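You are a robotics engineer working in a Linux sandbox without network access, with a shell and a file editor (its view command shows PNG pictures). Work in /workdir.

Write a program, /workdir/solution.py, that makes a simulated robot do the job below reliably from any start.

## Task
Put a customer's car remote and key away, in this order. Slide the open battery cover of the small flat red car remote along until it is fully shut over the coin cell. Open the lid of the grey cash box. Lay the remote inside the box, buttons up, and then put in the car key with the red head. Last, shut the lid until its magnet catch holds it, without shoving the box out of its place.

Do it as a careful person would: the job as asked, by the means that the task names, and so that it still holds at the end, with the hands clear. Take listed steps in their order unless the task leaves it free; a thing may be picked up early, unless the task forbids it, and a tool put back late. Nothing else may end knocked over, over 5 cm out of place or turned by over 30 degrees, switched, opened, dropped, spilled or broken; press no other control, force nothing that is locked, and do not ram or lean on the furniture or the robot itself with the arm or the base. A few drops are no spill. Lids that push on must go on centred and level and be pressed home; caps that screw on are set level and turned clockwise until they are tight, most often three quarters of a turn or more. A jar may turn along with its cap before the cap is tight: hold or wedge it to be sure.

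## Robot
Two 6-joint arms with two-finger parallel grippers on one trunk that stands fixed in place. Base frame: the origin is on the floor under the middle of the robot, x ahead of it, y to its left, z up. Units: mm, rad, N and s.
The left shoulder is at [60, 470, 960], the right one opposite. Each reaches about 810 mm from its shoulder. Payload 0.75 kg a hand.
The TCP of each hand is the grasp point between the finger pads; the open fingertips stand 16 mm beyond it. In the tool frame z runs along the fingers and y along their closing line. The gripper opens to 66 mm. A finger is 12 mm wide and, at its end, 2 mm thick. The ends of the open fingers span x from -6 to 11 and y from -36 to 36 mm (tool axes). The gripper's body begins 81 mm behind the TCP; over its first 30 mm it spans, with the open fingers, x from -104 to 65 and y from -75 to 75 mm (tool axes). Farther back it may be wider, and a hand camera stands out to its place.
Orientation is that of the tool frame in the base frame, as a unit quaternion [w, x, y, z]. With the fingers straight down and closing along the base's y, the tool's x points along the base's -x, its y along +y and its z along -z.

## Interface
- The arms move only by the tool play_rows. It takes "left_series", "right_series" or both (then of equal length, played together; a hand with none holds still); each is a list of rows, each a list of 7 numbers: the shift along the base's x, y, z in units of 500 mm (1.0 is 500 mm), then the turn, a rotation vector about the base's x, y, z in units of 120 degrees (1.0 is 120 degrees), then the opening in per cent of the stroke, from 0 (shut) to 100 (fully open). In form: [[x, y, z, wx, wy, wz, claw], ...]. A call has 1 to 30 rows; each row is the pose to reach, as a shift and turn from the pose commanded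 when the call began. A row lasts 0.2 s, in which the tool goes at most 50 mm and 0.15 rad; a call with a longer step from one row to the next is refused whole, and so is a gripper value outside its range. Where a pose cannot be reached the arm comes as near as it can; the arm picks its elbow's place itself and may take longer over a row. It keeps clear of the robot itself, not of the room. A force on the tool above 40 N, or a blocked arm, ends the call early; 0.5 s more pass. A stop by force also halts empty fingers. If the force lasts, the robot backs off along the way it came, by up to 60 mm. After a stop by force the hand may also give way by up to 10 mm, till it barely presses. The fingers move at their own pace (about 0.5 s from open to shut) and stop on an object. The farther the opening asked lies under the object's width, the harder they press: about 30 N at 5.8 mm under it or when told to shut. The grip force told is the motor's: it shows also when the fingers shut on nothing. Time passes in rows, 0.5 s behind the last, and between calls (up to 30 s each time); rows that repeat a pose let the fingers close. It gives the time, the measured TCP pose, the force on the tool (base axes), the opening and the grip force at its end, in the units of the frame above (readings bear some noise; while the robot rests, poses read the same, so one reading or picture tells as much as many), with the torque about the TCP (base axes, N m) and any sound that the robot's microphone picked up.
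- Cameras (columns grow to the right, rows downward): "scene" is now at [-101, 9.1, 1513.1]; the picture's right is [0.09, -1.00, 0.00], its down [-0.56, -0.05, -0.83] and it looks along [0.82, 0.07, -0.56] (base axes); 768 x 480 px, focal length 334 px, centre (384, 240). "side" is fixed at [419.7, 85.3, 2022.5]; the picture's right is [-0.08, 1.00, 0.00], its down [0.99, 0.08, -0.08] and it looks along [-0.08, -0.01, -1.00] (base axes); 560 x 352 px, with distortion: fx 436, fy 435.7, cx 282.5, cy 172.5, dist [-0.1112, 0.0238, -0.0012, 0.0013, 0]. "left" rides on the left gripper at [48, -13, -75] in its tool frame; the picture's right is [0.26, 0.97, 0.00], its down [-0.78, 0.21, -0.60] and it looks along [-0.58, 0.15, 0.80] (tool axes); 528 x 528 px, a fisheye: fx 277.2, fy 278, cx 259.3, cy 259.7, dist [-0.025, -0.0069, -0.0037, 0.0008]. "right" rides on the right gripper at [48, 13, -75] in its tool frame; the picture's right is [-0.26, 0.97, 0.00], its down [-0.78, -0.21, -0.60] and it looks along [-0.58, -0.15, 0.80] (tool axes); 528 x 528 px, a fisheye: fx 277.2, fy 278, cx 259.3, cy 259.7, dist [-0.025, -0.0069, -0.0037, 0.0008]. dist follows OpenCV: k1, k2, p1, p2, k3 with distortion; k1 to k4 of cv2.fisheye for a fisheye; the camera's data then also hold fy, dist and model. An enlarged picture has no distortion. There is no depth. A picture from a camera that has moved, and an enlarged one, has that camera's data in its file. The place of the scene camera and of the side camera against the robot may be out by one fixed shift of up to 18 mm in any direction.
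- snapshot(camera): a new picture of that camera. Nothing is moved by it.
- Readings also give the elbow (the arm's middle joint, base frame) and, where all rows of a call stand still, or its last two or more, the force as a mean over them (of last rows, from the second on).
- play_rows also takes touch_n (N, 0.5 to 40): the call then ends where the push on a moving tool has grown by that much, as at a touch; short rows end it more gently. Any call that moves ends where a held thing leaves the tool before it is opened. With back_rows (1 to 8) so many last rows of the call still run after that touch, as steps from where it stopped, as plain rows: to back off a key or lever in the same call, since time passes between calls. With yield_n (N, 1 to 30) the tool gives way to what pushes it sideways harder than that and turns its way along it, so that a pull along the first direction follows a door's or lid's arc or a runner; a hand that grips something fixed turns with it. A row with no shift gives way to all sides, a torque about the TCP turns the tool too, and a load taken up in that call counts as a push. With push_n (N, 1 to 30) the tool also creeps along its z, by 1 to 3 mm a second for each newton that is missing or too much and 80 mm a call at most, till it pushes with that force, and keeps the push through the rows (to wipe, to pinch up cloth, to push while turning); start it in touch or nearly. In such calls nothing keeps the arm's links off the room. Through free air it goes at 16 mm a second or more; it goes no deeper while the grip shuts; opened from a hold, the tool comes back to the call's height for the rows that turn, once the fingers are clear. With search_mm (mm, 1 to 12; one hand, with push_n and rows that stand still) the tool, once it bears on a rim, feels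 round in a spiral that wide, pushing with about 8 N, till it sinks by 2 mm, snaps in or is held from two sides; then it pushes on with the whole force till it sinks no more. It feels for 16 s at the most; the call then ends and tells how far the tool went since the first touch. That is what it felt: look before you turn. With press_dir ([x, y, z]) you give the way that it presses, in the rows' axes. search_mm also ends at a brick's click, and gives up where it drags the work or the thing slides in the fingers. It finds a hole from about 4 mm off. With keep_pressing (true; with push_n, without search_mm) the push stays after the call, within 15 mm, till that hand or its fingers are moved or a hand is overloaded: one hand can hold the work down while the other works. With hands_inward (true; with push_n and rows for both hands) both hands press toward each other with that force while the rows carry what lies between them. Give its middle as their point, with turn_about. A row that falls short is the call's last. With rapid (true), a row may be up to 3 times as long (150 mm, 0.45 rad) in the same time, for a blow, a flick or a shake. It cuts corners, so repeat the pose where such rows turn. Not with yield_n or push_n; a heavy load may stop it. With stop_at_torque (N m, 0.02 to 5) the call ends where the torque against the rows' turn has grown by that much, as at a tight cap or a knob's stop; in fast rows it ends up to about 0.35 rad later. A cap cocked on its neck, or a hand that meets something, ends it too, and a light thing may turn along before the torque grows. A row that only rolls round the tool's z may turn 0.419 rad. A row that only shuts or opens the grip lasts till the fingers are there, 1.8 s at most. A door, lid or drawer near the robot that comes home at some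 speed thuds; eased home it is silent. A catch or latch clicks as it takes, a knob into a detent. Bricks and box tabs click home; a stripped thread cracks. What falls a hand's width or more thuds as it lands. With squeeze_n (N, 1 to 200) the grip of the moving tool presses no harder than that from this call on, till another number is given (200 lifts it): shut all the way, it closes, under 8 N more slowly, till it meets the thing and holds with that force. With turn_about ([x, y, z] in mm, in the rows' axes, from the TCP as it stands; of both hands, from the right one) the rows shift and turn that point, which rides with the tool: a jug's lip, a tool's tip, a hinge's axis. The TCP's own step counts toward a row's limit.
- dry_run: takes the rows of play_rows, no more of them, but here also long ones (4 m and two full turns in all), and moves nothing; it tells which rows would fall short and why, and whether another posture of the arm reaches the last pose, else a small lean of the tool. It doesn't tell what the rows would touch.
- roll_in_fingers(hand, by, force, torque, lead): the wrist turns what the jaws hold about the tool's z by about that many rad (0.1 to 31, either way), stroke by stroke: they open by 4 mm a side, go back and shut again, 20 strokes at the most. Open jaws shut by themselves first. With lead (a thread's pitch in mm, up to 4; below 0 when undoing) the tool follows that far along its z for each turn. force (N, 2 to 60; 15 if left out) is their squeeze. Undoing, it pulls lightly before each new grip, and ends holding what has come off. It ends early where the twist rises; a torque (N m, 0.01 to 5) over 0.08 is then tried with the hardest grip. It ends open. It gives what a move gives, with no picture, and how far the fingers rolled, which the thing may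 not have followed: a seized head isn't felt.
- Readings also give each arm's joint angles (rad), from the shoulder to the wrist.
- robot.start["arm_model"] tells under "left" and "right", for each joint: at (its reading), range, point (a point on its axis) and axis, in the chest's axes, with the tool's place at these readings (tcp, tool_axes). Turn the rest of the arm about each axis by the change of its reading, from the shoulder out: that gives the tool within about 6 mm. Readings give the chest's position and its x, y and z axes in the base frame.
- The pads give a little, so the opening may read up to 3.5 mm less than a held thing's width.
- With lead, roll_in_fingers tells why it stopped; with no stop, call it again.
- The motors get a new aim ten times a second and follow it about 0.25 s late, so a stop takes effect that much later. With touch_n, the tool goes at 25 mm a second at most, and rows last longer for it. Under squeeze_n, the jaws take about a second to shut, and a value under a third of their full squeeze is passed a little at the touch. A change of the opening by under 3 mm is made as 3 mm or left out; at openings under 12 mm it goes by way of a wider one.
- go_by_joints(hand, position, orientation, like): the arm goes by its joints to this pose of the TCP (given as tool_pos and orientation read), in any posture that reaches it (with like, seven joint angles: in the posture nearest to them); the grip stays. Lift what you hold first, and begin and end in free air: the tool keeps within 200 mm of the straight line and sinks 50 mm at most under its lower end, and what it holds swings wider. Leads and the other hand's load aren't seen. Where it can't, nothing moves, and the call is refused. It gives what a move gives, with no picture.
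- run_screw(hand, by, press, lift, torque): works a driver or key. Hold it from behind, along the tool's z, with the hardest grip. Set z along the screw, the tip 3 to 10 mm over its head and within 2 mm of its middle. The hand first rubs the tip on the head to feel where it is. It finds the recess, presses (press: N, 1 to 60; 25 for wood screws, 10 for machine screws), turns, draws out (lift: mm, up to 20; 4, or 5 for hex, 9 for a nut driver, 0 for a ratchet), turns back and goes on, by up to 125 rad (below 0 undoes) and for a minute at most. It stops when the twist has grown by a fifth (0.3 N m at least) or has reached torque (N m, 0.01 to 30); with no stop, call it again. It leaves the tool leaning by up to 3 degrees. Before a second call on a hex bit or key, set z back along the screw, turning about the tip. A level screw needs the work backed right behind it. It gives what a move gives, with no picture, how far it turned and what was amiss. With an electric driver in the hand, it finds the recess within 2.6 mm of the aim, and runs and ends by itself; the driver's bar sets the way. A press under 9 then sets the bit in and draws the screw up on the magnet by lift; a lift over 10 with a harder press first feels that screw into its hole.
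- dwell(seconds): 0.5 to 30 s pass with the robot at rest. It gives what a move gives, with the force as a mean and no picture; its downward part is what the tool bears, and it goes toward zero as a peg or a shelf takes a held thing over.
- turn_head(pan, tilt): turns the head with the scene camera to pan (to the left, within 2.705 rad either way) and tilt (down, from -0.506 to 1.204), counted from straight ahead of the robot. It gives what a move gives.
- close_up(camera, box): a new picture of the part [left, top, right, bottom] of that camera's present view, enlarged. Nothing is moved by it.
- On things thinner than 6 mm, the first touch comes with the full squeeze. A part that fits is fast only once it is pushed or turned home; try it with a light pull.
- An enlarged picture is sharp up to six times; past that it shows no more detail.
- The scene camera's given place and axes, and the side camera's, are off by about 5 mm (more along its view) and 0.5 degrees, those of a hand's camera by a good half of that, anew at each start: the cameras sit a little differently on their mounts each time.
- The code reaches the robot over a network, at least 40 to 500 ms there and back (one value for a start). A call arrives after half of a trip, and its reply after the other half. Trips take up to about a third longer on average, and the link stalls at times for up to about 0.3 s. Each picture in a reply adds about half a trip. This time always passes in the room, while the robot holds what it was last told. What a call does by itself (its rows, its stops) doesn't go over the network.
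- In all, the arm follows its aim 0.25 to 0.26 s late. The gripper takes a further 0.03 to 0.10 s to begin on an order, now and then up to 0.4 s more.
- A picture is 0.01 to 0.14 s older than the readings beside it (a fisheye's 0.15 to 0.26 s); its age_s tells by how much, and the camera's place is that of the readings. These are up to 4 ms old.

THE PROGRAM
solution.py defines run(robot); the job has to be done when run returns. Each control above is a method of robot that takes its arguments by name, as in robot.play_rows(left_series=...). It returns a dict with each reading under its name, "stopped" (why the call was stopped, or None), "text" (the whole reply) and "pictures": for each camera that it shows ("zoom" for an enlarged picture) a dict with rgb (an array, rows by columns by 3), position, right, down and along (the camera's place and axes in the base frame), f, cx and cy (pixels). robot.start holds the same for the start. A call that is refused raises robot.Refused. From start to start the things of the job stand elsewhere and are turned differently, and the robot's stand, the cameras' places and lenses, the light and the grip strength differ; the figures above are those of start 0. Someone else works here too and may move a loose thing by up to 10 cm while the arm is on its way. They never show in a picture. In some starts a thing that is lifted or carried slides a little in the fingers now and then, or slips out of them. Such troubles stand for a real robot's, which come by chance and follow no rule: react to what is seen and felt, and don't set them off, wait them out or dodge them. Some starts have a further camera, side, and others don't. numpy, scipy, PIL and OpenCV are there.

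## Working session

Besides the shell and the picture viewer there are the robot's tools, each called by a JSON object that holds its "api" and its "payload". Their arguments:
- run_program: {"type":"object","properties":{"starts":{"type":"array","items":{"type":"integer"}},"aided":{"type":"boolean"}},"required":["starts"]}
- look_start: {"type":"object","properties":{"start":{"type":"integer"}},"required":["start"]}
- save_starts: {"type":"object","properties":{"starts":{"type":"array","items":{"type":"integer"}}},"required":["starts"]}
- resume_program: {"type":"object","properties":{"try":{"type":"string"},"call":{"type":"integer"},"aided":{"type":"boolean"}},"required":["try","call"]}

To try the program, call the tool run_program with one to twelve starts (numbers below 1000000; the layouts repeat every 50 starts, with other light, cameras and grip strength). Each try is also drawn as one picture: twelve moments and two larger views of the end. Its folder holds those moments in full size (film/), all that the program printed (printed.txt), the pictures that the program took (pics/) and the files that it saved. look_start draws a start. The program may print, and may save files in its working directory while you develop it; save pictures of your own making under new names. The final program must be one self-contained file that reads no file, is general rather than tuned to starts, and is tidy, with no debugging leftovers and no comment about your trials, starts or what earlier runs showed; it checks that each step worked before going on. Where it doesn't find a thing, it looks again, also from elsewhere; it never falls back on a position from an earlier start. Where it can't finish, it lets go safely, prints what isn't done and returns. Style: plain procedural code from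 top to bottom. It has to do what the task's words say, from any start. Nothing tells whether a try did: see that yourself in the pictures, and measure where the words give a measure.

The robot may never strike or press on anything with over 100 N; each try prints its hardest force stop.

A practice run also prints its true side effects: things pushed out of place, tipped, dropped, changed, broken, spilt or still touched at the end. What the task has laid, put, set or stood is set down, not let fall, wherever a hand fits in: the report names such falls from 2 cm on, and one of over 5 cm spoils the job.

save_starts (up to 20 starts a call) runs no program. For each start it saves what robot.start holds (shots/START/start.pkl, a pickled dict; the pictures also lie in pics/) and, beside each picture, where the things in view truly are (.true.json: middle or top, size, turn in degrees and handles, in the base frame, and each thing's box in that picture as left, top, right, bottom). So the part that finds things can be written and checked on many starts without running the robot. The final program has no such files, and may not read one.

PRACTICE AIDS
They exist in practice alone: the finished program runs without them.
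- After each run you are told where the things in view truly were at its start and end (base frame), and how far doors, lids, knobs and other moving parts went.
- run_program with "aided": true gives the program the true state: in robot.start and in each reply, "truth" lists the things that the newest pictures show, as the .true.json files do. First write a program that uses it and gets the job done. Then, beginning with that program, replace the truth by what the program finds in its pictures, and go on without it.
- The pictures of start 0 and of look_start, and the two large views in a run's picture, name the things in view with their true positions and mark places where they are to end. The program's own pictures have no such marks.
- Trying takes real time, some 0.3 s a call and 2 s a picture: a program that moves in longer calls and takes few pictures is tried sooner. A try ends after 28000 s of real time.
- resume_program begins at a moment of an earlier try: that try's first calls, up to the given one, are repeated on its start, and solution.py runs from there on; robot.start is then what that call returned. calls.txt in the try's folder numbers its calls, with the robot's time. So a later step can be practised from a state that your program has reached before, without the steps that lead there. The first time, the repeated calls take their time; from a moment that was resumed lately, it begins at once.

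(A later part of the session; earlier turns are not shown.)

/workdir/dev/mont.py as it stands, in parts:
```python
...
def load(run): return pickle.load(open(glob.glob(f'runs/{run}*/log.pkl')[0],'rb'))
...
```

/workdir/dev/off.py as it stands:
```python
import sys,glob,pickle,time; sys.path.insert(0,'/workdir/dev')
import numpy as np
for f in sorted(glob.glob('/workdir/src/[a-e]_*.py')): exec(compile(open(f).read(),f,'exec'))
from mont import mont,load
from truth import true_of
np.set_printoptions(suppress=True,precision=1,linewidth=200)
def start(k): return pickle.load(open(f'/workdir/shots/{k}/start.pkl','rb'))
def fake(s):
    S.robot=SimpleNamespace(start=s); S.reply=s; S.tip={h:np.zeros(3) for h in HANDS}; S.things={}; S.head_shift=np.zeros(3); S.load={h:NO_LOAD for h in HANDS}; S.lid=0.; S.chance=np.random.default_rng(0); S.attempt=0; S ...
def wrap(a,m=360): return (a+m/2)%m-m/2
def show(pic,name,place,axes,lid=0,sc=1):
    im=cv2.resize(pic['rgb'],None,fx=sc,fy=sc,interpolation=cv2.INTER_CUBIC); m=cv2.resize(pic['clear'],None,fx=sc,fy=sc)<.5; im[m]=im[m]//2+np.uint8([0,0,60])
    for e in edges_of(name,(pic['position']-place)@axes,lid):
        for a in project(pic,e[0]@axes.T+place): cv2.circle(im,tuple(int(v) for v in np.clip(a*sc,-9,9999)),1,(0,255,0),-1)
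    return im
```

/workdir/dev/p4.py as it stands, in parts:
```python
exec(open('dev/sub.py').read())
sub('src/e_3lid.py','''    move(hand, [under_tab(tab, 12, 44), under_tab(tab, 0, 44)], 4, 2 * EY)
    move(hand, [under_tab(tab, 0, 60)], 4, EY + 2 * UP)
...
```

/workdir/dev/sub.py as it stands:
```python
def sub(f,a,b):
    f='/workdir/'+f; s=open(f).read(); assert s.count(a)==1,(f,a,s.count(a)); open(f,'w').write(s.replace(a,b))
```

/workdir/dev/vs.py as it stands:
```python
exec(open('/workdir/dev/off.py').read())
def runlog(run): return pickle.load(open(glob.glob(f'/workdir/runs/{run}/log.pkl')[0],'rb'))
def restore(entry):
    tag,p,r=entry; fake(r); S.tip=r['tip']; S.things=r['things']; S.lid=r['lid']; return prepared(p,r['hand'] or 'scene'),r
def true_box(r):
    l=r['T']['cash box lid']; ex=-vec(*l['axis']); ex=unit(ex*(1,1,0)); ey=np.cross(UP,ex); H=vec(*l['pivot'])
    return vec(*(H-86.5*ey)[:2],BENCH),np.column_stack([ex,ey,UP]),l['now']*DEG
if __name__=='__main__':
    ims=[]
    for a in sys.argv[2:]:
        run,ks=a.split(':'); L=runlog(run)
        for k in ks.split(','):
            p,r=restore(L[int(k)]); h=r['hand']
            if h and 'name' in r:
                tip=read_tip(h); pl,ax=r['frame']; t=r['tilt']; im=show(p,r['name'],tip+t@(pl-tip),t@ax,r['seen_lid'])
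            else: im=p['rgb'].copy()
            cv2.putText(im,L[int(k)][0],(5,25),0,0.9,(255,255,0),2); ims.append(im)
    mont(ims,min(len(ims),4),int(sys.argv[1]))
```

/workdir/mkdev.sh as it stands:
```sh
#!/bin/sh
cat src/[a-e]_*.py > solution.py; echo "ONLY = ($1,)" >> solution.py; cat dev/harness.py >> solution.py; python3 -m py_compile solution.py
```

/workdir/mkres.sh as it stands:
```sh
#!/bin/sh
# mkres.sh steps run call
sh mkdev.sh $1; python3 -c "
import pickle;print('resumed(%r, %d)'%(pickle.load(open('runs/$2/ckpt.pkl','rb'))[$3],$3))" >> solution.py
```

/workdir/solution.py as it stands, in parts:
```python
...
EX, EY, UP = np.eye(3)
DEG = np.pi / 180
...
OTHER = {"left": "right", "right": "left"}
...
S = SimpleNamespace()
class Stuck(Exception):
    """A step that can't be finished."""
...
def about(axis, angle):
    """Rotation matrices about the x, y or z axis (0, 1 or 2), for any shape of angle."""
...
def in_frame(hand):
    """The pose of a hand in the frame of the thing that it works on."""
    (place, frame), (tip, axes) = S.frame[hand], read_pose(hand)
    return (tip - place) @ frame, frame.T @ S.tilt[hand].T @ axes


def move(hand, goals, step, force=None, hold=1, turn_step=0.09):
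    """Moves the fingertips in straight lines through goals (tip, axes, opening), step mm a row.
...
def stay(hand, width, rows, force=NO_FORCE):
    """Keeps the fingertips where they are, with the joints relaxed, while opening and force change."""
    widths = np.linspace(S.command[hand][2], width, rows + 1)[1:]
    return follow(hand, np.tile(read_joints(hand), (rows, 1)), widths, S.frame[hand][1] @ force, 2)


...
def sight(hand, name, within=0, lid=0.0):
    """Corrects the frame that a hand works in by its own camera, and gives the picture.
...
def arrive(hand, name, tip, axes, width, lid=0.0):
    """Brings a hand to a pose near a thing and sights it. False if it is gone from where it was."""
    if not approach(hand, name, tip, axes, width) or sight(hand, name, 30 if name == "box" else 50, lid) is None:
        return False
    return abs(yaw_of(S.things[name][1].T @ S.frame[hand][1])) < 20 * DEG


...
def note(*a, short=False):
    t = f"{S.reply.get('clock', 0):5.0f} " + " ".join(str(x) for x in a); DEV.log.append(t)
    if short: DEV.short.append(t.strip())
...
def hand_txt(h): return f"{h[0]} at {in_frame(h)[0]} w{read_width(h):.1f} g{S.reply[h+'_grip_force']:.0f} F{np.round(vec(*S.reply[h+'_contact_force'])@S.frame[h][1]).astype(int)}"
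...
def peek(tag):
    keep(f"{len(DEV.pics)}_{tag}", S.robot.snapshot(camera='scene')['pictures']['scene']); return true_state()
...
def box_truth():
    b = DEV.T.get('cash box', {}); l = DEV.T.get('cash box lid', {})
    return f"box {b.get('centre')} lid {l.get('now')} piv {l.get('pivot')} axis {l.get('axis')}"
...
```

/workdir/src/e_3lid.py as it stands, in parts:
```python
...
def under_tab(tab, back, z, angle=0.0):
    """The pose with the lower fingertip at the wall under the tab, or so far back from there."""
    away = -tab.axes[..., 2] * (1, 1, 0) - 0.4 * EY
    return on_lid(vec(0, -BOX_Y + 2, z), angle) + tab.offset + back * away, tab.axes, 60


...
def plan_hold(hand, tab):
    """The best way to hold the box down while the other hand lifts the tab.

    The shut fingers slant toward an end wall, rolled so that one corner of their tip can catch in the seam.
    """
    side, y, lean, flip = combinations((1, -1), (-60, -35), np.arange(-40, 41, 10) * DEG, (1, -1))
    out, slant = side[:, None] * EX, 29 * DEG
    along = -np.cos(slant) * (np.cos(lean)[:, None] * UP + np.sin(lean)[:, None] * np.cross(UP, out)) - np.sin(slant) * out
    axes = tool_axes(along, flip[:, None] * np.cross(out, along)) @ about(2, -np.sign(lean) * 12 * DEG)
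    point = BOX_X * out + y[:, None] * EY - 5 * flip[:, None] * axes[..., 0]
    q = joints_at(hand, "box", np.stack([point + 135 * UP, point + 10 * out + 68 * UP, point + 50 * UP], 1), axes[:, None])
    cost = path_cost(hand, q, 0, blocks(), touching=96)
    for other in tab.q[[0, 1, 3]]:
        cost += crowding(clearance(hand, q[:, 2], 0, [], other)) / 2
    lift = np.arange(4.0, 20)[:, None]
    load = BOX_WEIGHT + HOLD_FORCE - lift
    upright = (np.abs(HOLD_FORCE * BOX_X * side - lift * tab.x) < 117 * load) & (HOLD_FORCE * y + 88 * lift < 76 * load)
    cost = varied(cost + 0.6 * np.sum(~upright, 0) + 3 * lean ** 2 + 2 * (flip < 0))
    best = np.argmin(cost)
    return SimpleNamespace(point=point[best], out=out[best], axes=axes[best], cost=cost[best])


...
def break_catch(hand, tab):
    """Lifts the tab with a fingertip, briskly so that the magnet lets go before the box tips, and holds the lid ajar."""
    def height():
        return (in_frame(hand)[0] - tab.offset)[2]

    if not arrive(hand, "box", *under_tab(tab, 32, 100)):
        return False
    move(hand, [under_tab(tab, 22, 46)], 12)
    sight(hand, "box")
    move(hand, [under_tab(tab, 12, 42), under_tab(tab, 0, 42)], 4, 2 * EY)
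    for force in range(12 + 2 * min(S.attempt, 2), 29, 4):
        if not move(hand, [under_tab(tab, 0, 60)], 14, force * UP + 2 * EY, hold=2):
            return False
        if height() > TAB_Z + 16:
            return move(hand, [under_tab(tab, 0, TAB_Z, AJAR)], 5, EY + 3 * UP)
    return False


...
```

{"api": "run_program", "payload": {"starts": [0,1,10,12], "aided": true}}

```text
start 0: the program ran to its end; ended at 138 s after 74 calls; force stops 0; side effects: remote red on the floor; remote red was dropped, not set down; picture: runs/046_start0/film.png
truly, at the start (base frame, mm): red car remote battery cover middle [390.0, -64.0, 894.0], slid to 24.0 (shut 0.0, open 24.0); cash box lid middle [503.0, 106.0, 956.0], turned to -0.0 degrees (shut 0.0, open 105.0); red car remote middle [389.0, -65.0, 886.0], turned 150.0 degrees; cash box top [503.0, 108.0, 884.0], turned 5.0 degrees; car key middle [543.0, 272.0, 883.0], turned 143.0 degrees; blister pack middle [501.0, 479.0, 884.0], turned -88.0 degrees; blister pack middle [500.0, 569.0, 884.0], turned -87.0 degrees; blister pack middle [501.0, 659.0, 884.0], turned -91.0 degrees; battery pack middle [570.0, -570.0, 906.0], turned -82.0 degrees; access card middle [547.0, -322.0, 883.0], turned -91.0 degrees; battery pack middle [560.0, -680.0, 906.0], turned -95.0 degrees; card tray middle [580.0, -270.0, 886.0], turned -90.0 degrees; access card middle [613.0, -322.0, 883.0], turned -89.0 degrees; access card middle [547.0, -218.0, 883.0], turned -91.0 degrees
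truly, at the end (base frame, mm): red car remote battery cover middle [263.0, -101.0, 2.0], slid to 0.0 (shut 0.0, open 24.0); cash box lid middle [503.0, 106.0, 956.0], turned to -0.0 degrees (shut 0.0, open 105.0); red car remote middle [252.0, -120.0, 11.0], turned 150.0 degrees; cash box top [503.0, 108.0, 884.0], turned 5.0 degrees; car key middle [543.0, 272.0, 883.0], turned 143.0 degrees; blister pack middle [501.0, 479.0, 884.0], turned -88.0 degrees; blister pack middle [500.0, 569.0, 884.0], turned -87.0 degrees; blister pack middle [501.0, 659.0, 884.0], turned -91.0 degrees; battery pack middle [570.0, -570.0, 906.0], turned -82.0 degrees; access card middle [547.0, -322.0, 883.0], turned -91.0 degrees; battery pack middle [560.0, -680.0, 906.0], turned -95.0 degrees; card tray middle [580.0, -270.0, 886.0], turned -90.0 degrees; access card middle [613.0, -322.0, 883.0], turned -89.0 degrees
truly, parts that move: red car remote battery cover slides from 0 (shut) to 24 (open) mm: 24 at the start, -0 to 24 on the way, 0 at the end; cash box lid turns from 0 (shut) to 105 (open) degrees: -0 at the start, -0 to -0 on the way, -0 at the end; red car remote unlock button slides from 0 (shut) to 2 (open) mm: -0 at the start, -0 to -0 on the way, -0 at the end; red car remote lock button slides from 0 (shut) to 2 (open) mm: -0 at the start, -0 to -0 on the way, -0 at the end; label printer print button slides from 0 (shut) to 2 (open) mm: -0 at the start, -0 to -0 on the way, -0 at the end; electronics bench cards drawer slides from 0 (shut) to 330 (open) mm: 0 at the start, 0 to 0 on the way, 0 at the end
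Not done: opening the box, laying the remote in the box, putting the key in the box, shutting the box, leaving the box in its place (the remote can't be seen).
33 cover 24.0; 44 cover 4.1; 52 HEARD thud; 60 cover 0.0; 62 == shut-bat True [503 108 5]; 102 HEARD thud; 107 sight#16 remote NONE q0.00 lid0 d [0. 0. 0.] tilt [0. 0. 0.] tip [ 3.5  3.1 69. ]; 107 carry remote r c3 False

start 1: the program ran to its end; ended at 404 s after 182 calls; force stops 0; side effects: none; picture: runs/046_start1/film.png
truly, at the start (base frame, mm): red car remote battery cover middle [336.0, -190.0, 894.0], slid to 24.0 (shut 0.0, open 24.0); cash box lid middle [438.0, -19.0, 956.0], turned to -0.0 degrees (shut 0.0, open 105.0); red car remote middle [335.0, -191.0, 886.0], turned 139.0 degrees; car key middle [311.0, 208.0, 883.0], turned -104.0 degrees; blister pack middle [450.0, 470.0, 884.0], turned -87.0 degrees; blister pack middle [451.0, 379.0, 884.0], turned -88.0 degrees; red car remote unlock button middle [343.0, -166.0, 896.0], slid to -0.0 (shut 0.0, open 2.0); blister pack middle [450.0, 560.0, 884.0], turned -90.0 degrees; red car remote lock button middle [358.0, -179.0, 896.0], slid to -0.0 (shut 0.0, open 2.0); coin cell middle [321.0, -208.0, 890.0], turned 139.0 degrees; cash box middle [438.0, -17.0, 906.0], turned -10.0 degrees; access card middle [497.0, -318.0, 883.0], turned -91.0 degrees; card tray middle [530.0, -370.0, 886.0], turned -90.0 degrees; access card middle [563.0, -318.0, 883.0], turned -90.0 degrees; access card middle [497.0, -422.0, 883.0], turned -91.0 degrees
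truly, at the end (base frame, mm): red car remote battery cover middle [391.0, 18.0, 898.0], slid to 0.0 (shut 0.0, open 24.0); cash box lid middle [437.0, -18.0, 956.0], turned to -0.0 degrees (shut 0.0, open 105.0); red car remote middle [389.0, -5.0, 890.0], turned -7.0 degrees; car key middle [470.0, -6.0, 887.0], turned 12.0 degrees; blister pack middle [450.0, 470.0, 884.0], turned -87.0 degrees; blister pack middle [450.0, 560.0, 884.0], turned -90.0 degrees; blister pack middle [451.0, 379.0, 884.0], turned -88.0 degrees; access card middle [497.0, -422.0, 883.0], turned -91.0 degrees; access card middle [497.0, -318.0, 883.0], turned -91.0 degrees; card tray middle [530.0, -370.0, 886.0], turned -90.0 degrees; access card middle [563.0, -422.0, 883.0], turned -89.0 degrees; battery pack middle [520.0, -670.0, 906.0], turned -82.0 degrees; access card middle [563.0, -318.0, 883.0], turned -90.0 degrees
truly, parts that move: red car remote battery cover slides from 0 (shut) to 24 (open) mm: 24 at the start, -0 to 24 on the way, 0 at the end; cash box lid turns from 0 (shut) to 105 (open) degrees: -0 at the start, -0 to 105 on the way, -0 at the end; red car remote unlock button slides from 0 (shut) to 2 (open) mm: -0 at the start, -0 to -0 on the way, -0 at the end; red car remote lock button slides from 0 (shut) to 2 (open) mm: -0 at the start, -0 to -0 on the way, -0 at the end; label printer print button slides from 0 (shut) to 2 (open) mm: -0 at the start, -0 to -0 on the way, -0 at the end; electronics bench cards drawer slides from 0 (shut) to 330 (open) mm: 0 at the start, 0 to 0 on the way, 0 at the end; label printer lid turns from 0 (shut) to 100 (open) degrees: -0 at the start, -0 to -0 on the way, -0 at the end; heat sealer arm turns from 0 (shut) to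 28 (open) degrees: -0 at the start, -0 to -0 on the way, -0 at the end
40 cover 24.0; 53 cover 3.9; 61 HEARD thud; 74 cover 0.0; 76 == shut-bat True [438 -17 -10]; 114 hold_box l True lid -0.0; 130 break_catch r True lid 12.6; 145 ajar 14 lid 14.4; 180 == open-box True [449 -11 -9]; 224 carry remote r c1 True; 224 == layi-rem True [449 -11 -9]; 262 sight#32 box NONE q0.00 lid0 d [0. 0. 0.] tilt [0. 0. 0.] tip [ 6.3 -7.  87.8]; 274 sight#33 key NONE q0.00 lid0 d [0. 0. 0.] tilt [0. 0. 0.] tip [-21.2 -26.5 101.7]; 274 carry key l c3 False; 274 == putt-key False [450 -13 -9]; 320 carry key r c6 True; 320 == putt-key True [452 -11 -9]; 352 HEARD click; 361 == shut-box True [452 -11 -9]; 403 move_box off [-0.6  0.7] 1.5; 403 == leav-box True [438 -16 -8]

start 10: the program ran to its end; ended at 499 s after 243 calls; force stops 0; side effects: none; picture: runs/046_start10/film.png
truly, at the start (base frame, mm): red car remote battery cover middle [382.0, -250.0, 894.0], slid to 24.0 (shut 0.0, open 24.0); cash box lid middle [435.0, -71.0, 956.0], turned to -0.0 degrees (shut 0.0, open 105.0); red car remote middle [380.0, -250.0, 886.0], turned 90.0 degrees; car key middle [347.0, 289.0, 883.0], turned -47.0 degrees; blister pack middle [451.0, 509.0, 884.0], turned -91.0 degrees; blister pack middle [450.0, 419.0, 884.0], turned -87.0 degrees; coin cell middle [358.0, -250.0, 890.0], turned 90.0 degrees; blister pack middle [451.0, 329.0, 884.0], turned -88.0 degrees; red car remote unlock button middle [404.0, -240.0, 896.0], slid to -0.0 (shut 0.0, open 2.0); red car remote lock button middle [404.0, -259.0, 896.0], slid to -0.0 (shut 0.0, open 2.0); cash box middle [433.0, -70.0, 906.0], turned 73.0 degrees; access card middle [497.0, -368.0, 883.0],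 turned -91.0 degrees; key record middle [450.0, 780.0, 880.0], its own corners [[336.0, 648.0, 880.0], [545.0, 633.0, 880.0], [564.0, 912.0, 880.0], [355.0, 927.0, 880.0]], 100% lying open
truly, at the end (base frame, mm): red car remote battery cover middle [396.0, -97.0, 898.0], slid to 0.0 (shut 0.0, open 24.0); cash box lid middle [430.0, -69.0, 956.0], turned to -0.0 degrees (shut 0.0, open 105.0); red car remote middle [418.0, -104.0, 890.0], turned 73.0 degrees; car key middle [448.0, -23.0, 887.0], turned 95.0 degrees; blister pack middle [451.0, 509.0, 884.0], turned -91.0 degrees; blister pack middle [450.0, 419.0, 884.0], turned -87.0 degrees; access card middle [497.0, -472.0, 883.0], turned -91.0 degrees; blister pack middle [451.0, 329.0, 884.0], turned -88.0 degrees; access card middle [497.0, -368.0, 883.0], turned -91.0 degrees; card tray middle [530.0, -420.0, 886.0], turned -90.0 degrees; access card middle [563.0, -472.0, 883.0], turned -89.0 degrees; access card middle [563.0, -368.0, 883.0], turned -90.0 degrees; battery pack middle [520.0, -720.0, 906.0], turned -82.0 degrees; key record middle [450.0, 780.0, 880.0], its own corners [[336.0, 648.0, 880.0], [545.0, 633.0, 880.0], [564.0, 912.0, 880.0], [355.0, 927.0, 880.0]], 100% lying open
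truly, parts that move: red car remote battery cover slides from 0 (shut) to 24 (open) mm: 24 at the start, -0 to 24 on the way, 0 at the end; cash box lid turns from 0 (shut) to 105 (open) degrees: -0 at the start, -0 to 105 on the way, -0 at the end; red car remote unlock button slides from 0 (shut) to 2 (open) mm: -0 at the start, -0 to -0 on the way, -0 at the end; red car remote lock button slides from 0 (shut) to 2 (open) mm: -0 at the start, -0 to -0 on the way, -0 at the end; electronics bench cards drawer slides from 0 (shut) to 330 (open) mm: 0 at the start, 0 to 0 on the way, 0 at the end; label printer print button slides from 0 (shut) to 2 (open) mm: -0 at the start, -0 to -0 on the way, -0 at the end; label printer lid turns from 0 (shut) to 100 (open) degrees: -0 at the start, -0 to -0 on the way, -0 at the end; heat sealer arm turns from 0 (shut) to 28 (open) degrees: -0 at the start, -0 to -0 on the way, -0 at the end
35 cover 24.0; 46 cover 4.0; 54 HEARD thud; 66 cover 0.0; 69 == shut-bat True [433 -70 73]; 95 hold_box l True lid -0.0; 110 break_catch r True lid -0.0; 126 ajar 0 lid -0.0; 133 == open-box False [402 -68 70]; 178 drag remote r c1 True; 201 hold_box l True lid -0.0; 215 break_catch r True lid 16.1; 228 ajar 0 lid 16.8; 228 HEARD click; 234 == open-box False [379 -87 65]; 275 hold_box l True lid -0.0; 293 break_catch r True lid 11.9; 305 ajar 13 lid 12.7; 345 == open-box True [369 -92 64]; 383 carry remote r c0 True; 383 == layi-rem True [371 -89 65]; 416 sight#55 box NONE q0.00 lid0 d [0. 0. 0.] tilt [0. 0. 0.] tip [ 32.  -11.7  79. ]; 426 carry key l c4 True; 426 == putt-key True [373 -90 65]; 460 HEARD click; 467 == shut-box True [379 -80 66]; 498 move_box off [-5.9  1.5] -0.2; 498 == leav-box True [428 -68 73]

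start 12: the program ran to its end; ended at 439 s after 227 calls; force stops 2, the hardest at 40 N; side effects: cash box was pushed out of place; picture: runs/046_start12/film.png
truly, at the start (base frame, mm): red car remote battery cover middle [440.0, -135.0, 894.0], slid to 24.0 (shut 0.0, open 24.0); cash box lid middle [518.0, 80.0, 956.0], turned to -0.0 degrees (shut 0.0, open 105.0); red car remote middle [439.0, -136.0, 886.0], turned 122.0 degrees; car key middle [381.0, 175.0, 883.0], turned -3.0 degrees; blister pack middle [451.0, 429.0, 884.0], turned -88.0 degrees; blister pack middle [450.0, 519.0, 884.0], turned -87.0 degrees; blister pack middle [451.0, 609.0, 884.0], turned -91.0 degrees; access card middle [497.0, -372.0, 883.0], turned -91.0 degrees; battery pack middle [520.0, -620.0, 906.0], turned -82.0 degrees; card tray middle [530.0, -320.0, 886.0], turned -90.0 degrees; access card middle [563.0, -372.0, 883.0], turned -89.0 degrees; access card middle [497.0, -268.0, 883.0], turned -91.0 degrees; battery pack middle [510.0, -730.0, 906.0], turned -95.0 degrees; access card middle [563.0, -268.0, 883.0], turned -90.0 degrees; coin cell middle [420.0, -148.0, 890.0], turned 122.0 degrees
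truly, at the end (base frame, mm): red car remote battery cover middle [425.0, -143.0, 894.0], slid to 0.0 (shut 0.0, open 24.0); cash box lid middle [583.0, -16.0, 956.0], turned to -0.0 degrees (shut 0.0, open 105.0); red car remote middle [445.0, -131.0, 886.0], turned 121.0 degrees; car key middle [381.0, 175.0, 883.0], turned -3.0 degrees; blister pack middle [451.0, 429.0, 884.0], turned -88.0 degrees; blister pack middle [450.0, 519.0, 884.0], turned -87.0 degrees; blister pack middle [451.0, 609.0, 884.0], turned -91.0 degrees; access card middle [497.0, -372.0, 883.0], turned -91.0 degrees; battery pack middle [520.0, -620.0, 906.0], turned -82.0 degrees; card tray middle [530.0, -320.0, 886.0], turned -90.0 degrees; access card middle [563.0, -372.0, 883.0], turned -89.0 degrees; access card middle [497.0, -268.0, 883.0], turned -91.0 degrees; battery pack middle [510.0, -730.0, 906.0], turned -95.0 degrees; access card middle [563.0, -268.0, 883.0], turned -90.0 degrees
truly, parts that move: red car remote battery cover slides from 0 (shut) to 24 (open) mm: 24 at the start, -0 to 24 on the way, 0 at the end; cash box lid turns from 0 (shut) to 105 (open) degrees: -0 at the start, -0 to 19.1 on the way, -0 at the end; red car remote unlock button slides from 0 (shut) to 2 (open) mm: -0 at the start, -0 to -0 on the way, -0 at the end; label printer print button slides from 0 (shut) to 2 (open) mm: -0 at the start, -0 to -0 on the way, -0 at the end; red car remote lock button slides from 0 (shut) to 2 (open) mm: -0 at the start, -0 to -0 on the way, -0 at the end; label printer lid turns from 0 (shut) to 100 (open) degrees: -0 at the start, -0 to -0 on the way, -0 at the end; electronics bench cards drawer slides from 0 (shut) to 330 (open) mm: 0 at the start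, 0 to 0 on the way, 0 at the end; heat sealer arm turns from 0 (shut) to 28 (open) degrees: -0 at the start, -0 to -0 on the way, -0 at the end
Not done: opening the box, laying the remote in the box, putting the key in the box, shutting the box, leaving the box in its place (five attempts failed).
31 cover 24.0; 41 cover 4.0; 48 HEARD thud; 55 cover 0.0; 57 == shut-bat True [520 80 -90]; 85 hold_box l True lid -0.0; 101 STOP stopped in row 3 (right hand): the force on the tool passed its limit at 40 N (the reading; 102 break_catch r False lid 0.1; 104 == open-box False [525 75 -88]; 146 hold_box l True lid -0.0; 160 STOP stopped in row 5 (right hand): the arm was blocked (hand on something outside); the comman; 162 break_catch r False lid 0.1; 163 == open-box False [526 61 -82]; 221 hold_box l True lid -0.0; 239 break_catch r True lid -0.0; 258 ajar 0 lid -0.0; 258 == open-box False [558 -3 -43]; 301 hold_box l True lid -0.0; 320 STOP stopped in row 3 (left hand): the force on the tool passed its limit at 40 N (the readings; 320 HEARD click; 321 break_catch r False lid -0.0; 321 == open-box False [566 -8 -42]; 378 hold_box l True lid -0.0; 395 HEARD click; 396 break_catch r True lid -0.0; 411 sight#54 box NONE q0.37 lid10 d [ 3.5 16.6 -0.2] tilt [-1.7 -2.4  0. ] tip [-149.5  -32.8  108.3]; 411 ajar 0 lid -0.0; 417 == open-box False [585 -15 -40]
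```

```bash
cd /workdir; cut -c1-160 runs/046_start0/log.txt | awk '$1>=68 && $1<=108'; cut -c1-160 runs/046_start12/log.txt | awk '$1>=64 && $1<=104 || $1>=140 && $1<=162'
```

```text
   70  travel r e [-2.5 -2.   6.7] q [0.0, -0.14, 1.39, 0.0, 1.89, 0.0]
   70 survey#13 @46 {'b': [503, 103, 4], 'r': [393, -69, 150], 'k': [558, 253, 145]} lid 0 | lid -0.0 piv [496.0, 194.0, 934.0] cov 0.0 rem [390.0, -64.0, 886.0
   79  travel r e [ 1.   0.4 -8.2] q [0.86, 0.57, 1.09, 0.05, 1.23, -0.2]
   79 sight#14 remote ok q0.92 lid0 d [-1.3  3.8 -5.4] tilt [0.2 3.1 0. ] tip [-3.8  6.8 94.4]
   81  move r at [ 1.5  1.4 37.4] w63.1 g0 F[ 0 -3  6] e [1.5 2.6 0.1]
   81 sight#15 remote ok q0.88 lid0 d [-2.   2.  -4.8] tilt [1.3 3.  0. ] tip [ 1.7 -0.6 36.7]
   84  move r at [-0.  -6.5 12.9] w63.1 g0 F[ 1 -2  6] e [-0.  -1.7  0.6]
   85  move r at [ 0.9 -4.7  2.8] w62.6 g0 F[-1 -8 17] e [0.9 0.1 3.5]
   86  stay r at [ 1.  -4.7  2.9] w62.7 g0 F[ -2 -10   6]
   89  stay r at [ 0.9 -4.6  2.9] w39.3 g29 F[-1 -4  2]
   92  move r at [ 1.2  4.6 76.6] w39.3 g29 F[ 1  1 -9] e [ 1.2  1.4 -3.7]
   97  travel r e [-1.7 -1.2  0.4] q [1.07, 0.63, 1.05, -0.26, 1.47, 1.62]
  100  move r at [-172.6 -171.    16. ] w39.3 g29 F[1 4 6] e [ 1.4  0.4 -0.3]
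  102  move r at [-171.3 -170.3    0.2] w39.3 g29 F[ 6 11 15] e [1.4 2.  2.9]
  102 HEARD thud
  104  stay r at [-171.9 -170.1    0.5] w54.1 g0 F[-6 -8 -3]
  107  move r at [-177.4 -164.9   69. ] w54.1 g0 F[ 0 -1 -8] e [ 0.6  1.1 -1.5]
  107 sight#16 remote NONE q0.00 lid0 d [0. 0. 0.] tilt [0. 0. 0.] tip [ 3.5  3.1 69. ]
  107 carry remote r c3 False
   64  travel r e [-0.9 -1.7  2.7] q [0.0, -0.14, 1.39, 0.0, 1.89, 0.0]
   64 survey#13 @46 {'b': [519, 83, -90], 'r': [449, -129, 121], 'k': [355, 178, -2]} lid 0 | lid -0.0 piv [606.0, 80.0, 934.0] cov 0.0 rem [445.0, -131.0, 886.
   64 plan 3.1 left hold [-129.4  -60.    -2.4] [ 4.8  0.  -8.7] tab -25.0 [-4.9  8.5 -2.1] way [ -1.  -1. 110.] [  0.   5.   0. -20.]
   73  travel l e [-0.8 -1.9 -8. ] q [-0.36, 0.44, 1.25, -0.49, 1.28, -1.83]
   73 sight#14 box ok q0.84 lid0 d [-4.9  1.   2.3] tilt [-0.3  2.1  0. ] tip [-122.3  -64.5  122.2]
   76  move l at [-143.9  -59.3   89.3] w0.0 g23 F[1 2 4] e [-2.5  0.7 -3.2]
   77  move l at [-142.   -60.5   70. ] w0.0 g24 F[0 2 6] e [-2.6 -0.5  0.4]
   77 sight#15 box ok q0.92 lid-0 d [-7.9 -0.3  2.1] tilt [3.1 1.8 0. ] tip [-144.4  -55.    70.3]
   80  move l at [-128.7  -57.6   64.6] w0.0 g24 F[-4 -6  3] e [-0.3  2.4 -0. ]
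   84  move l at [-124.2  -57.7   46.5] w0.0 g23 F[-1  7 12] e [1.2 2.3 3.9]
   85  move l at [-124.3  -57.4   46.5] w0.0 g23 F[-13 -15  21] e [-2.1  0.3 -0. ]
   85 hold_box l True lid -0.0
   92  travel r e [ -2.2   2.  -11.8] q [1.25, 0.78, 1.21, -1.74, 0.71, 0.4]
   92 sight#17 box ok q0.85 lid-0 d [-0.3 -3.   3. ] tilt [-1.2 -1.6  0. ] tip [ -24.1 -120.4  114.6]
   96  move r at [ -21.4 -106.6   74.7] w60.0 g0 F[-2  1  6] e [ 0.3 -0.  -0.6]
   96 sight#18 box ok q0.89 lid0 d [ 0.8 -2.   2. ] tilt [-0.9 -1.5  0. ] tip [ -21.5 -107.4   75.7]
  100  move r at [-32.6 -78.2  71.7] w60.0 g1 F[ 19 -14   4] e [-0.1  0.9  0.4]
  101  move r at [-33.2 -77.1  84.5] w61.8 g7 F[-16   3 -26] e [-0.8  2.  -4.9]
  101 STOP stopped in row 3 (right hand): the force on the tool passed its limit at 40 N (the reading
  102  move r at [-32.  -77.4  83.7] w60.6 g2 F[-2  1 -1] e [ 0.4  1.7 -5.7]
  102 break_catch r False lid 0.1
  104  move r at [-32.  -77.1  83.5] w60.6 g2 F[15 -8  2] e [0.1 0.3 4.1]
  104 == open-box False [525 75 -88]
  141  move l at [-125.5  -36.    65. ] w0.0 g26 F[ -7 -14  -1] e [ 2.8 -1.6  0.6]
  144  move l at [-122.8  -34.4   48.4] w0.0 g25 F[-3  3 12] e [ 2.5 -0.   5.9]
  146  move l at [-118.3  -34.5   48.4] w0.0 g26 F[-13 -14  20] e [ 2.5 -0.1 -0. ]
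  146 hold_box l True lid -0.0
  153  travel r e [ 5.2 -6.  -0.4] q [1.21, 0.69, 1.37, -1.91, 0.62, 0.55]
  153 sight#24 box ok q0.82 lid0 d [ 1.6 -8.5  1.3] tilt [-0.7 -1.3  0. ] tip [ -22.9 -114.5  127.6]
  157  move r at [ -19.5 -105.4   70. ] w60.0 g0 F[-3  1  6] e [ 2.2  1.2 -5.3]
  157 sight#25 box ok q0.76 lid0 d [ -0.7 -10.8   2.9] tilt [-2.2 -2.1  0. ] tip [ -19.6 -103.2   68.4]
  160  move r at [-30.5 -77.5  71.7] w60.0 g0 F[ 18 -14   4] e [2.  1.6 0.3]
  160 STOP stopped in row 5 (right hand): the arm was blocked (hand on something outside); the comman
  162  move r at [-31.6 -74.4  82. ] w60.6 g3 F[ 3 -3  0] e [ 0.8  4.7 -7.3]
  162 break_catch r False lid 0.1
```

View /workdir/runs/046_start0/film.png

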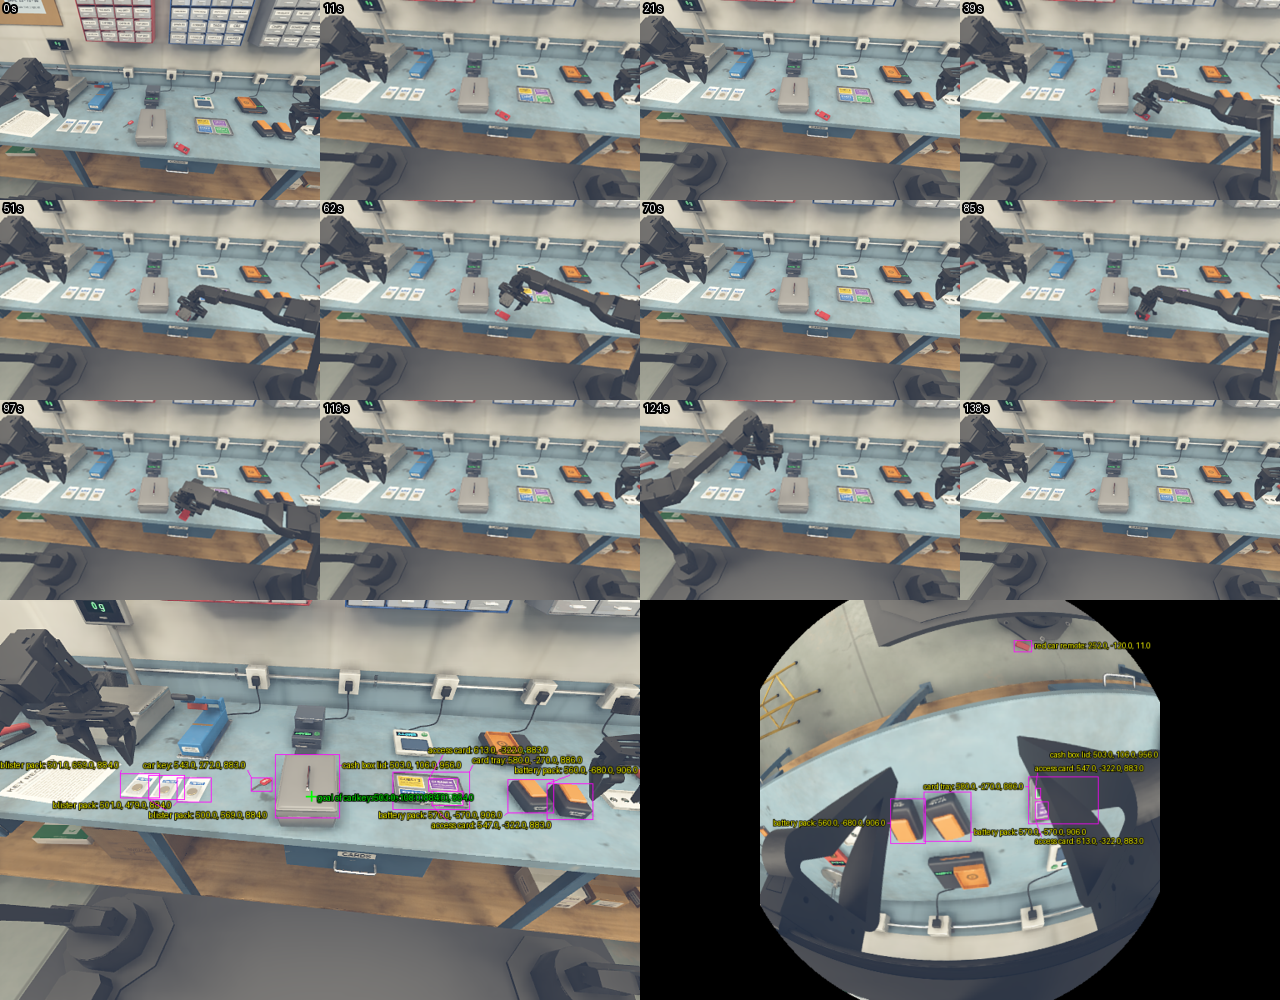

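```bash
cd /workdir; cat > dev/p5.py <<'E'
exec(open('dev/sub.py').read())
sub('src/e_3lid.py','''    for force in range(12 + 2 * min(S.attempt, 2), 29, 4):
        if not move(hand, [under_tab(tab, 0, 60)], 14, force * UP + 2 * EY, hold=2):
            return False
''','''    for force in (17, 20, 24):
        if not stay(hand, 60, 2, force * UP + 2 * EY):
            return False
''')
sub('src/e_3lid.py','''about(2, -np.sign(lean) * 12 * DEG)''','''about(2, np.where(lean < 0, 12, -12) * DEG)''')
E
python3 dev/p5.py; cat > dev/x3.py <<'E'
def break_catch(hand, tab):
    def height(): return (in_frame(hand)[0] - tab.offset)[2]
    arrive(hand, "box", *under_tab(tab, 32, 100))
    move(hand, [under_tab(tab, 22, 46)], 12)
    sight(hand, "box")
    move(hand, [under_tab(tab, 12, 42), under_tab(tab, 0, 42)], 4, 2 * EY)
    for force in range(8, 30, 2):
        ok = stay(hand, 60, 1, force * UP + 2 * EY); peek('x')
        note('ramp', force, S.reply[hand + '_grip_force'], box_truth(), hand_txt(OTHER[hand]))
        if not ok or height() > 75: break
    raise Stuck('experiment over')
E
sh mkres.sh 1 046_start12 46; cat dev/x3.py >> solution.py; python3 - <<'E'
import json,glob,collections
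c=collections.defaultdict(list)
for i in range(50):
    T=json.load(open(glob.glob(f'/workdir/shots/{i}/pics/*scene.true.json')[0])); T=T if isinstance(T,list) else T.get('things',T)
    xs=[t['centre'][0] for t in T if t['name']=='blister pack']; b=[t for t in T if t['name']=='cash box lid'][0]['centre']
    c[round(max(xs),-1) if xs else None].append((i,int(b[0])))
for k,v in c.items(): print(k,v)
E
```

```text
500.0 [(0, 503), (7, 441), (8, 523), (15, 496), (27, 485), (30, 505), (42, 491), (44, 463)]
450.0 [(1, 438), (2, 420), (3, 443), (4, 412), (5, 423), (6, 518), (9, 518), (10, 435), (11, 468), (12, 518), (13, 437), (14, 461), (16, 455), (17, 460), (19, 455), (20, 410), (21, 518), (22, 418), (24, 518), (25, 408), (26, 426), (28, 415), (29, 489), (31, 478), (32, 434), (33, 470), (34, 456), (35, 518), (36, 402), (37, 481), (38, 445), (39, 443), (40, 518), (41, 465), (43, 429), (45, 518), (46, 455), (47, 513), (48, 480)]
None [(18, 489), (23, 471), (49, 496)]
```

{"api": "resume_program", "payload": {"try": "046_start12", "call": 46, "aided": true}}

```text
start 12: the program ran to its end; ended at 112 s after 27 calls; force stops 1, the hardest at 40 N; side effects: cash box lid is still touched; picture: runs/047_start12/film.png
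truly, at the start (base frame, mm): red car remote battery cover middle [440.0, -135.0, 894.0], slid to 24.0 (shut 0.0, open 24.0); cash box lid middle [518.0, 80.0, 956.0], turned to -0.0 degrees (shut 0.0, open 105.0); red car remote middle [439.0, -136.0, 886.0], turned 122.0 degrees; car key middle [381.0, 175.0, 883.0], turned -3.0 degrees; blister pack middle [451.0, 429.0, 884.0], turned -88.0 degrees; blister pack middle [450.0, 519.0, 884.0], turned -87.0 degrees; blister pack middle [451.0, 609.0, 884.0], turned -91.0 degrees; access card middle [497.0, -372.0, 883.0], turned -91.0 degrees; battery pack middle [520.0, -620.0, 906.0], turned -82.0 degrees; card tray middle [530.0, -320.0, 886.0], turned -90.0 degrees; access card middle [563.0, -372.0, 883.0], turned -89.0 degrees; access card middle [497.0, -268.0, 883.0], turned -91.0 degrees; battery pack middle [510.0, -730.0, 906.0], turned -95.0 degrees; access card middle [563.0, -268.0, 883.0], turned -90.0 degrees; coin cell middle [420.0, -148.0, 890.0], turned 122.0 degrees
truly, at the end (base frame, mm): red car remote battery cover middle [425.0, -143.0, 894.0], slid to 0.0 (shut 0.0, open 24.0); cash box lid middle [548.0, 64.0, 966.0], turned to 0.1 degrees (shut 0.0, open 105.0); red car remote middle [445.0, -131.0, 886.0], turned 121.0 degrees; car key middle [381.0, 175.0, 883.0], turned -3.0 degrees; cash box middle [544.0, 64.0, 916.0], turned -85.0 degrees; label printer print button middle [737.0, 64.0, 933.0], slid to -0.0 (shut 0.0, open 2.0); electronics bench cards drawer middle [426.0, -100.0, 758.0], slid to 0.0 (shut 0.0, open 330.0); blister pack middle [451.0, 429.0, 884.0], turned -88.0 degrees; blister pack middle [450.0, 519.0, 884.0], turned -87.0 degrees; label printer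 middle [751.0, 100.0, 922.0], turned -89.0 degrees; blister pack middle [451.0, 609.0, 884.0], turned -91.0 degrees; access card middle [497.0, -268.0, 883.0], turned -91.0 degrees; label printer lid middle [821.0, 102.0, 970.0], turned to -0.0 degrees (shut 0.0, open 100.0); access card middle [563.0, -268.0, 883.0], turned -90.0 degrees; card tray middle [530.0, -320.0, 886.0], turned -90.0 degrees
truly, parts that move: red car remote battery cover slides from 0 (shut) to 24 (open) mm: 24 at the start, -0 to 24 on the way, 0 at the end; cash box lid turns from 0 (shut) to 105 (open) degrees: -0 at the start, -0 to 0.1 on the way, 0.1 at the end; red car remote unlock button slides from 0 (shut) to 2 (open) mm: -0 at the start, -0 to -0 on the way, -0 at the end; label printer print button slides from 0 (shut) to 2 (open) mm: -0 at the start, -0 to -0 on the way, -0 at the end; red car remote lock button slides from 0 (shut) to 2 (open) mm: -0 at the start, -0 to -0 on the way, -0 at the end; label printer lid turns from 0 (shut) to 100 (open) degrees: -0 at the start, -0 to -0 on the way, -0 at the end; electronics bench cards drawer slides from 0 (shut) to 330 (open) mm: 0 at the start, 0 to 0 on the way, 0 at the end; heat sealer arm turns from 0 (shut) to 28 (open) degrees: -0 at the start, -0 to -0 on the way, -0 at the end
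Not done: opening the box (experiment over).
87 hold_box l True lid -0.0; 110 STOP stopped in row 3 (right hand): the force on the tool passed its limit at 40 N (the reading
```

```bash
cd /workdir; grep -E "ramp|STOP|stay|plan" runs/047_start12/log.txt | cut -c1-200
```

```text
   66 plan 3.1 left hold [-129.3  -61.    -2.4] [ 4.8  0.  -8.7] tab -25.0 [-4.9  8.5 -2.1] way [ -1.  -1. 110.] [  0.   5.   0. -20.]
  103  stay r at [-32.7 -78.8  76.6] w60.6 g2 F[ -1  -3 -12]
  103 ramp 8 2.1 box [523.0, 74.0, 907.0] lid -0.0 piv [609.0, 77.0, 935.0] axis [-0.04, 1.0, 0.0] l at [-118.9  -62.4   47.4] w0.0 g24 F[-7 -1 23]
  104  stay r at [-32.9 -75.7  89. ] w60.9 g2 F[  2  -1 -13]
  104 ramp 10 2.4 box [527.0, 74.0, 908.0] lid 0.1 piv [613.0, 77.0, 934.0] axis [-0.04, 1.0, 0.0] l at [-116.5  -71.9   22.7] w0.0 g24 F[-1  1  5]
  106  stay r at [-32.  -70.5 104.4] w60.9 g2 F[ -5   1 -14]
  106 ramp 12 1.7 box [530.0, 74.0, 915.0] lid 0.1 piv [619.0, 77.0, 933.0] axis [-0.04, 1.0, 0.0] l at [-116.5  -72.2   22.2] w0.0 g24 F[-1  0  5]
  110 STOP stopped in row 3 (right hand): the force on the tool passed its limit at 40 N (the reading
```

```bash
cd /workdir; cut -c1-150 runs/046_start10/log.txt | awk '$1>=76 && $1<=134 || $1>=213 && $1<=229'; python3 dev/vs.py 400 046_start10:$(grep -B3 "ajar 0 lid 16" runs/046_start10/log.txt | grep -o "sight#[0-9]*" | cut -c7- | paste -sd,) 046_start1:32,33
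```

```text
   83  travel l e [-2.5 -2.6 -7.7] q [-0.66, 0.67, 0.96, -0.39, 0.89, -1.85]
   83 sight#14 box ok q0.91 lid0 d [ -2.3   6.6 -11.7] tilt [2.1 1.3 0. ] tip [121.2 -35.2 136.5]
   86  move l at [146.1 -35.3  88.7] w0.0 g18 F[-2 -5  8] e [ 4.8 -0.  -3.8]
   87  move l at [141.7 -37.1  70.1] w0.0 g18 F[-1 -4  6] e [ 2.4 -1.8  0.7]
   87 sight#15 box ok q0.99 lid0 d [-6.2  6.5 -9.3] tilt [2.8 0.4 0. ] tip [143.  -40.6  67.7]
   90  move l at [128.9 -35.2  60.9] w0.0 g19 F[ -3 -14  -2] e [ 0.6  0.1 -3.5]
   93  move l at [126.3 -36.6  47.9] w0.0 g18 F[ 2 -4  9] e [ 1.  -1.3  5.4]
   95  move l at [125.1 -32.8  48.2] w0.0 g18 F[13 17 22] e [0.8 3.8 0.3]
   95 hold_box l True lid -0.0
  100  travel r e [-13.4   7.4 -21.4] q [0.32, 0.9, 0.9, 1.27, 1.25, 0.2]
  100 sight#17 box ok q0.92 lid0 d [-11.4   5.8   0.9] tilt [0.9 0.8 0. ] tip [  11.5 -113.1  102.8]
  103  move r at [  16.5 -102.7   56.8] w59.8 g0 F[ 0 -6  5] e [ -2.6   5.6 -14.3]
  103 sight#18 box ok q0.93 lid0 d [-8.4  8.3  3.3] tilt [2.  1.3 0. ] tip [  14.4 -100.4   54.4]
  107  move r at [ 32.7 -91.6  55.8] w60.2 g1 F[-11   4  -2] e [ -5.8   0.8 -11.4]
  108  move r at [ 42.5 -78.6  98.2] w60.9 g2 F[  0  -1 -14] e [ 4.  13.8 13. ]
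  110  move r at [ 41.4 -77.  117.5] w59.8 g0 F[ 1  0 -8] e [ 2.9  9.9 -4.4]
  110 break_catch r True lid -0.0
  112  stay l at [115.7 -15.5   0.9] w0.0 g18 F[-4 -7  3]
  114  move l at [142.5 -14.4  25.1] w0.0 g18 F[ -7 -17  -4] e [ 1.8  1.  -5.7]
  122  travel l e [4.4 4.3 1.2] q [-0.38, 0.66, 1.46, -1.91, 1.14, -2.28]
  122 sight#20 box ok q0.62 lid5 d [-46.3 -16.3 -10.7] tilt [1.5 3.8 0. ] tip [212.2 -39.1 180.1]
  126  move l at [152.6 -30.2 112.1] w66.0 g0 F[ 2 16  4] e [ 1.9  0.1 -0.1]
  126 sight#21 box ok q0.50 lid11 d [-55.3  -9.4  -7.7] tilt [1.1 3.1 0. ] tip [151.7 -33.3 109.1]
  126 ajar 0 lid -0.0
  133  move r at [ 42.7 -72.7  90.3] w57.8 g0 F[ 0 -4 18] e [ 1.3  5.7 15.1]
  133 == open-box False [402 -68 70]
  134  stay l at [150.6 -34.  110. ] w66.0 g0 F[ 0  6 -1]
  213  move r at [ 32.8 -80.2  70.1] w60.2 g0 F[ 11 -16  -7] e [-0.2  1.6 -1.3]
  214  move r at [ 33.7 -77.1 126.7] w60.5 g1 F[  0   0 -10] e [ 0.7  4.7 37.4]
  215  move r at [ 33.7 -74.7 131.4] w60.2 g1 F[ 14 -16  -5] e [0.7 1.7 5.4]
  215 break_catch r True lid 16.1
  217  stay l at [117.7 -25.4  47.6] w0.0 g18 F[ -4 -11  -1]
  219  move l at [142.7 -21.3  75. ] w0.0 g18 F[-1  3 -9] e [-0.   4.1 -2.6]
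  224  travel l e [6.4 6.  1.9] q [-0.41, 0.7, 1.41, -1.83, 1.22, 0.81]
  224 sight#33 box ok q0.80 lid16 d [-22.3  -7.4   0.9] tilt [-0.6  0.2  0. ] tip [198.9 -25.9 169.2]
  228  move l at [149.3 -29.8 113.2] w66.0 g0 F[ 1 18  4] e [-1.4  0.5  0.9]
  228 sight#34 box ok q0.67 lid17 d [-18.1 -10.2   2.1] tilt [-1.  -0.2  0. ] tip [149.5 -26.5 112. ]
  228 ajar 0 lid 16.8
  228 HEARD click
```

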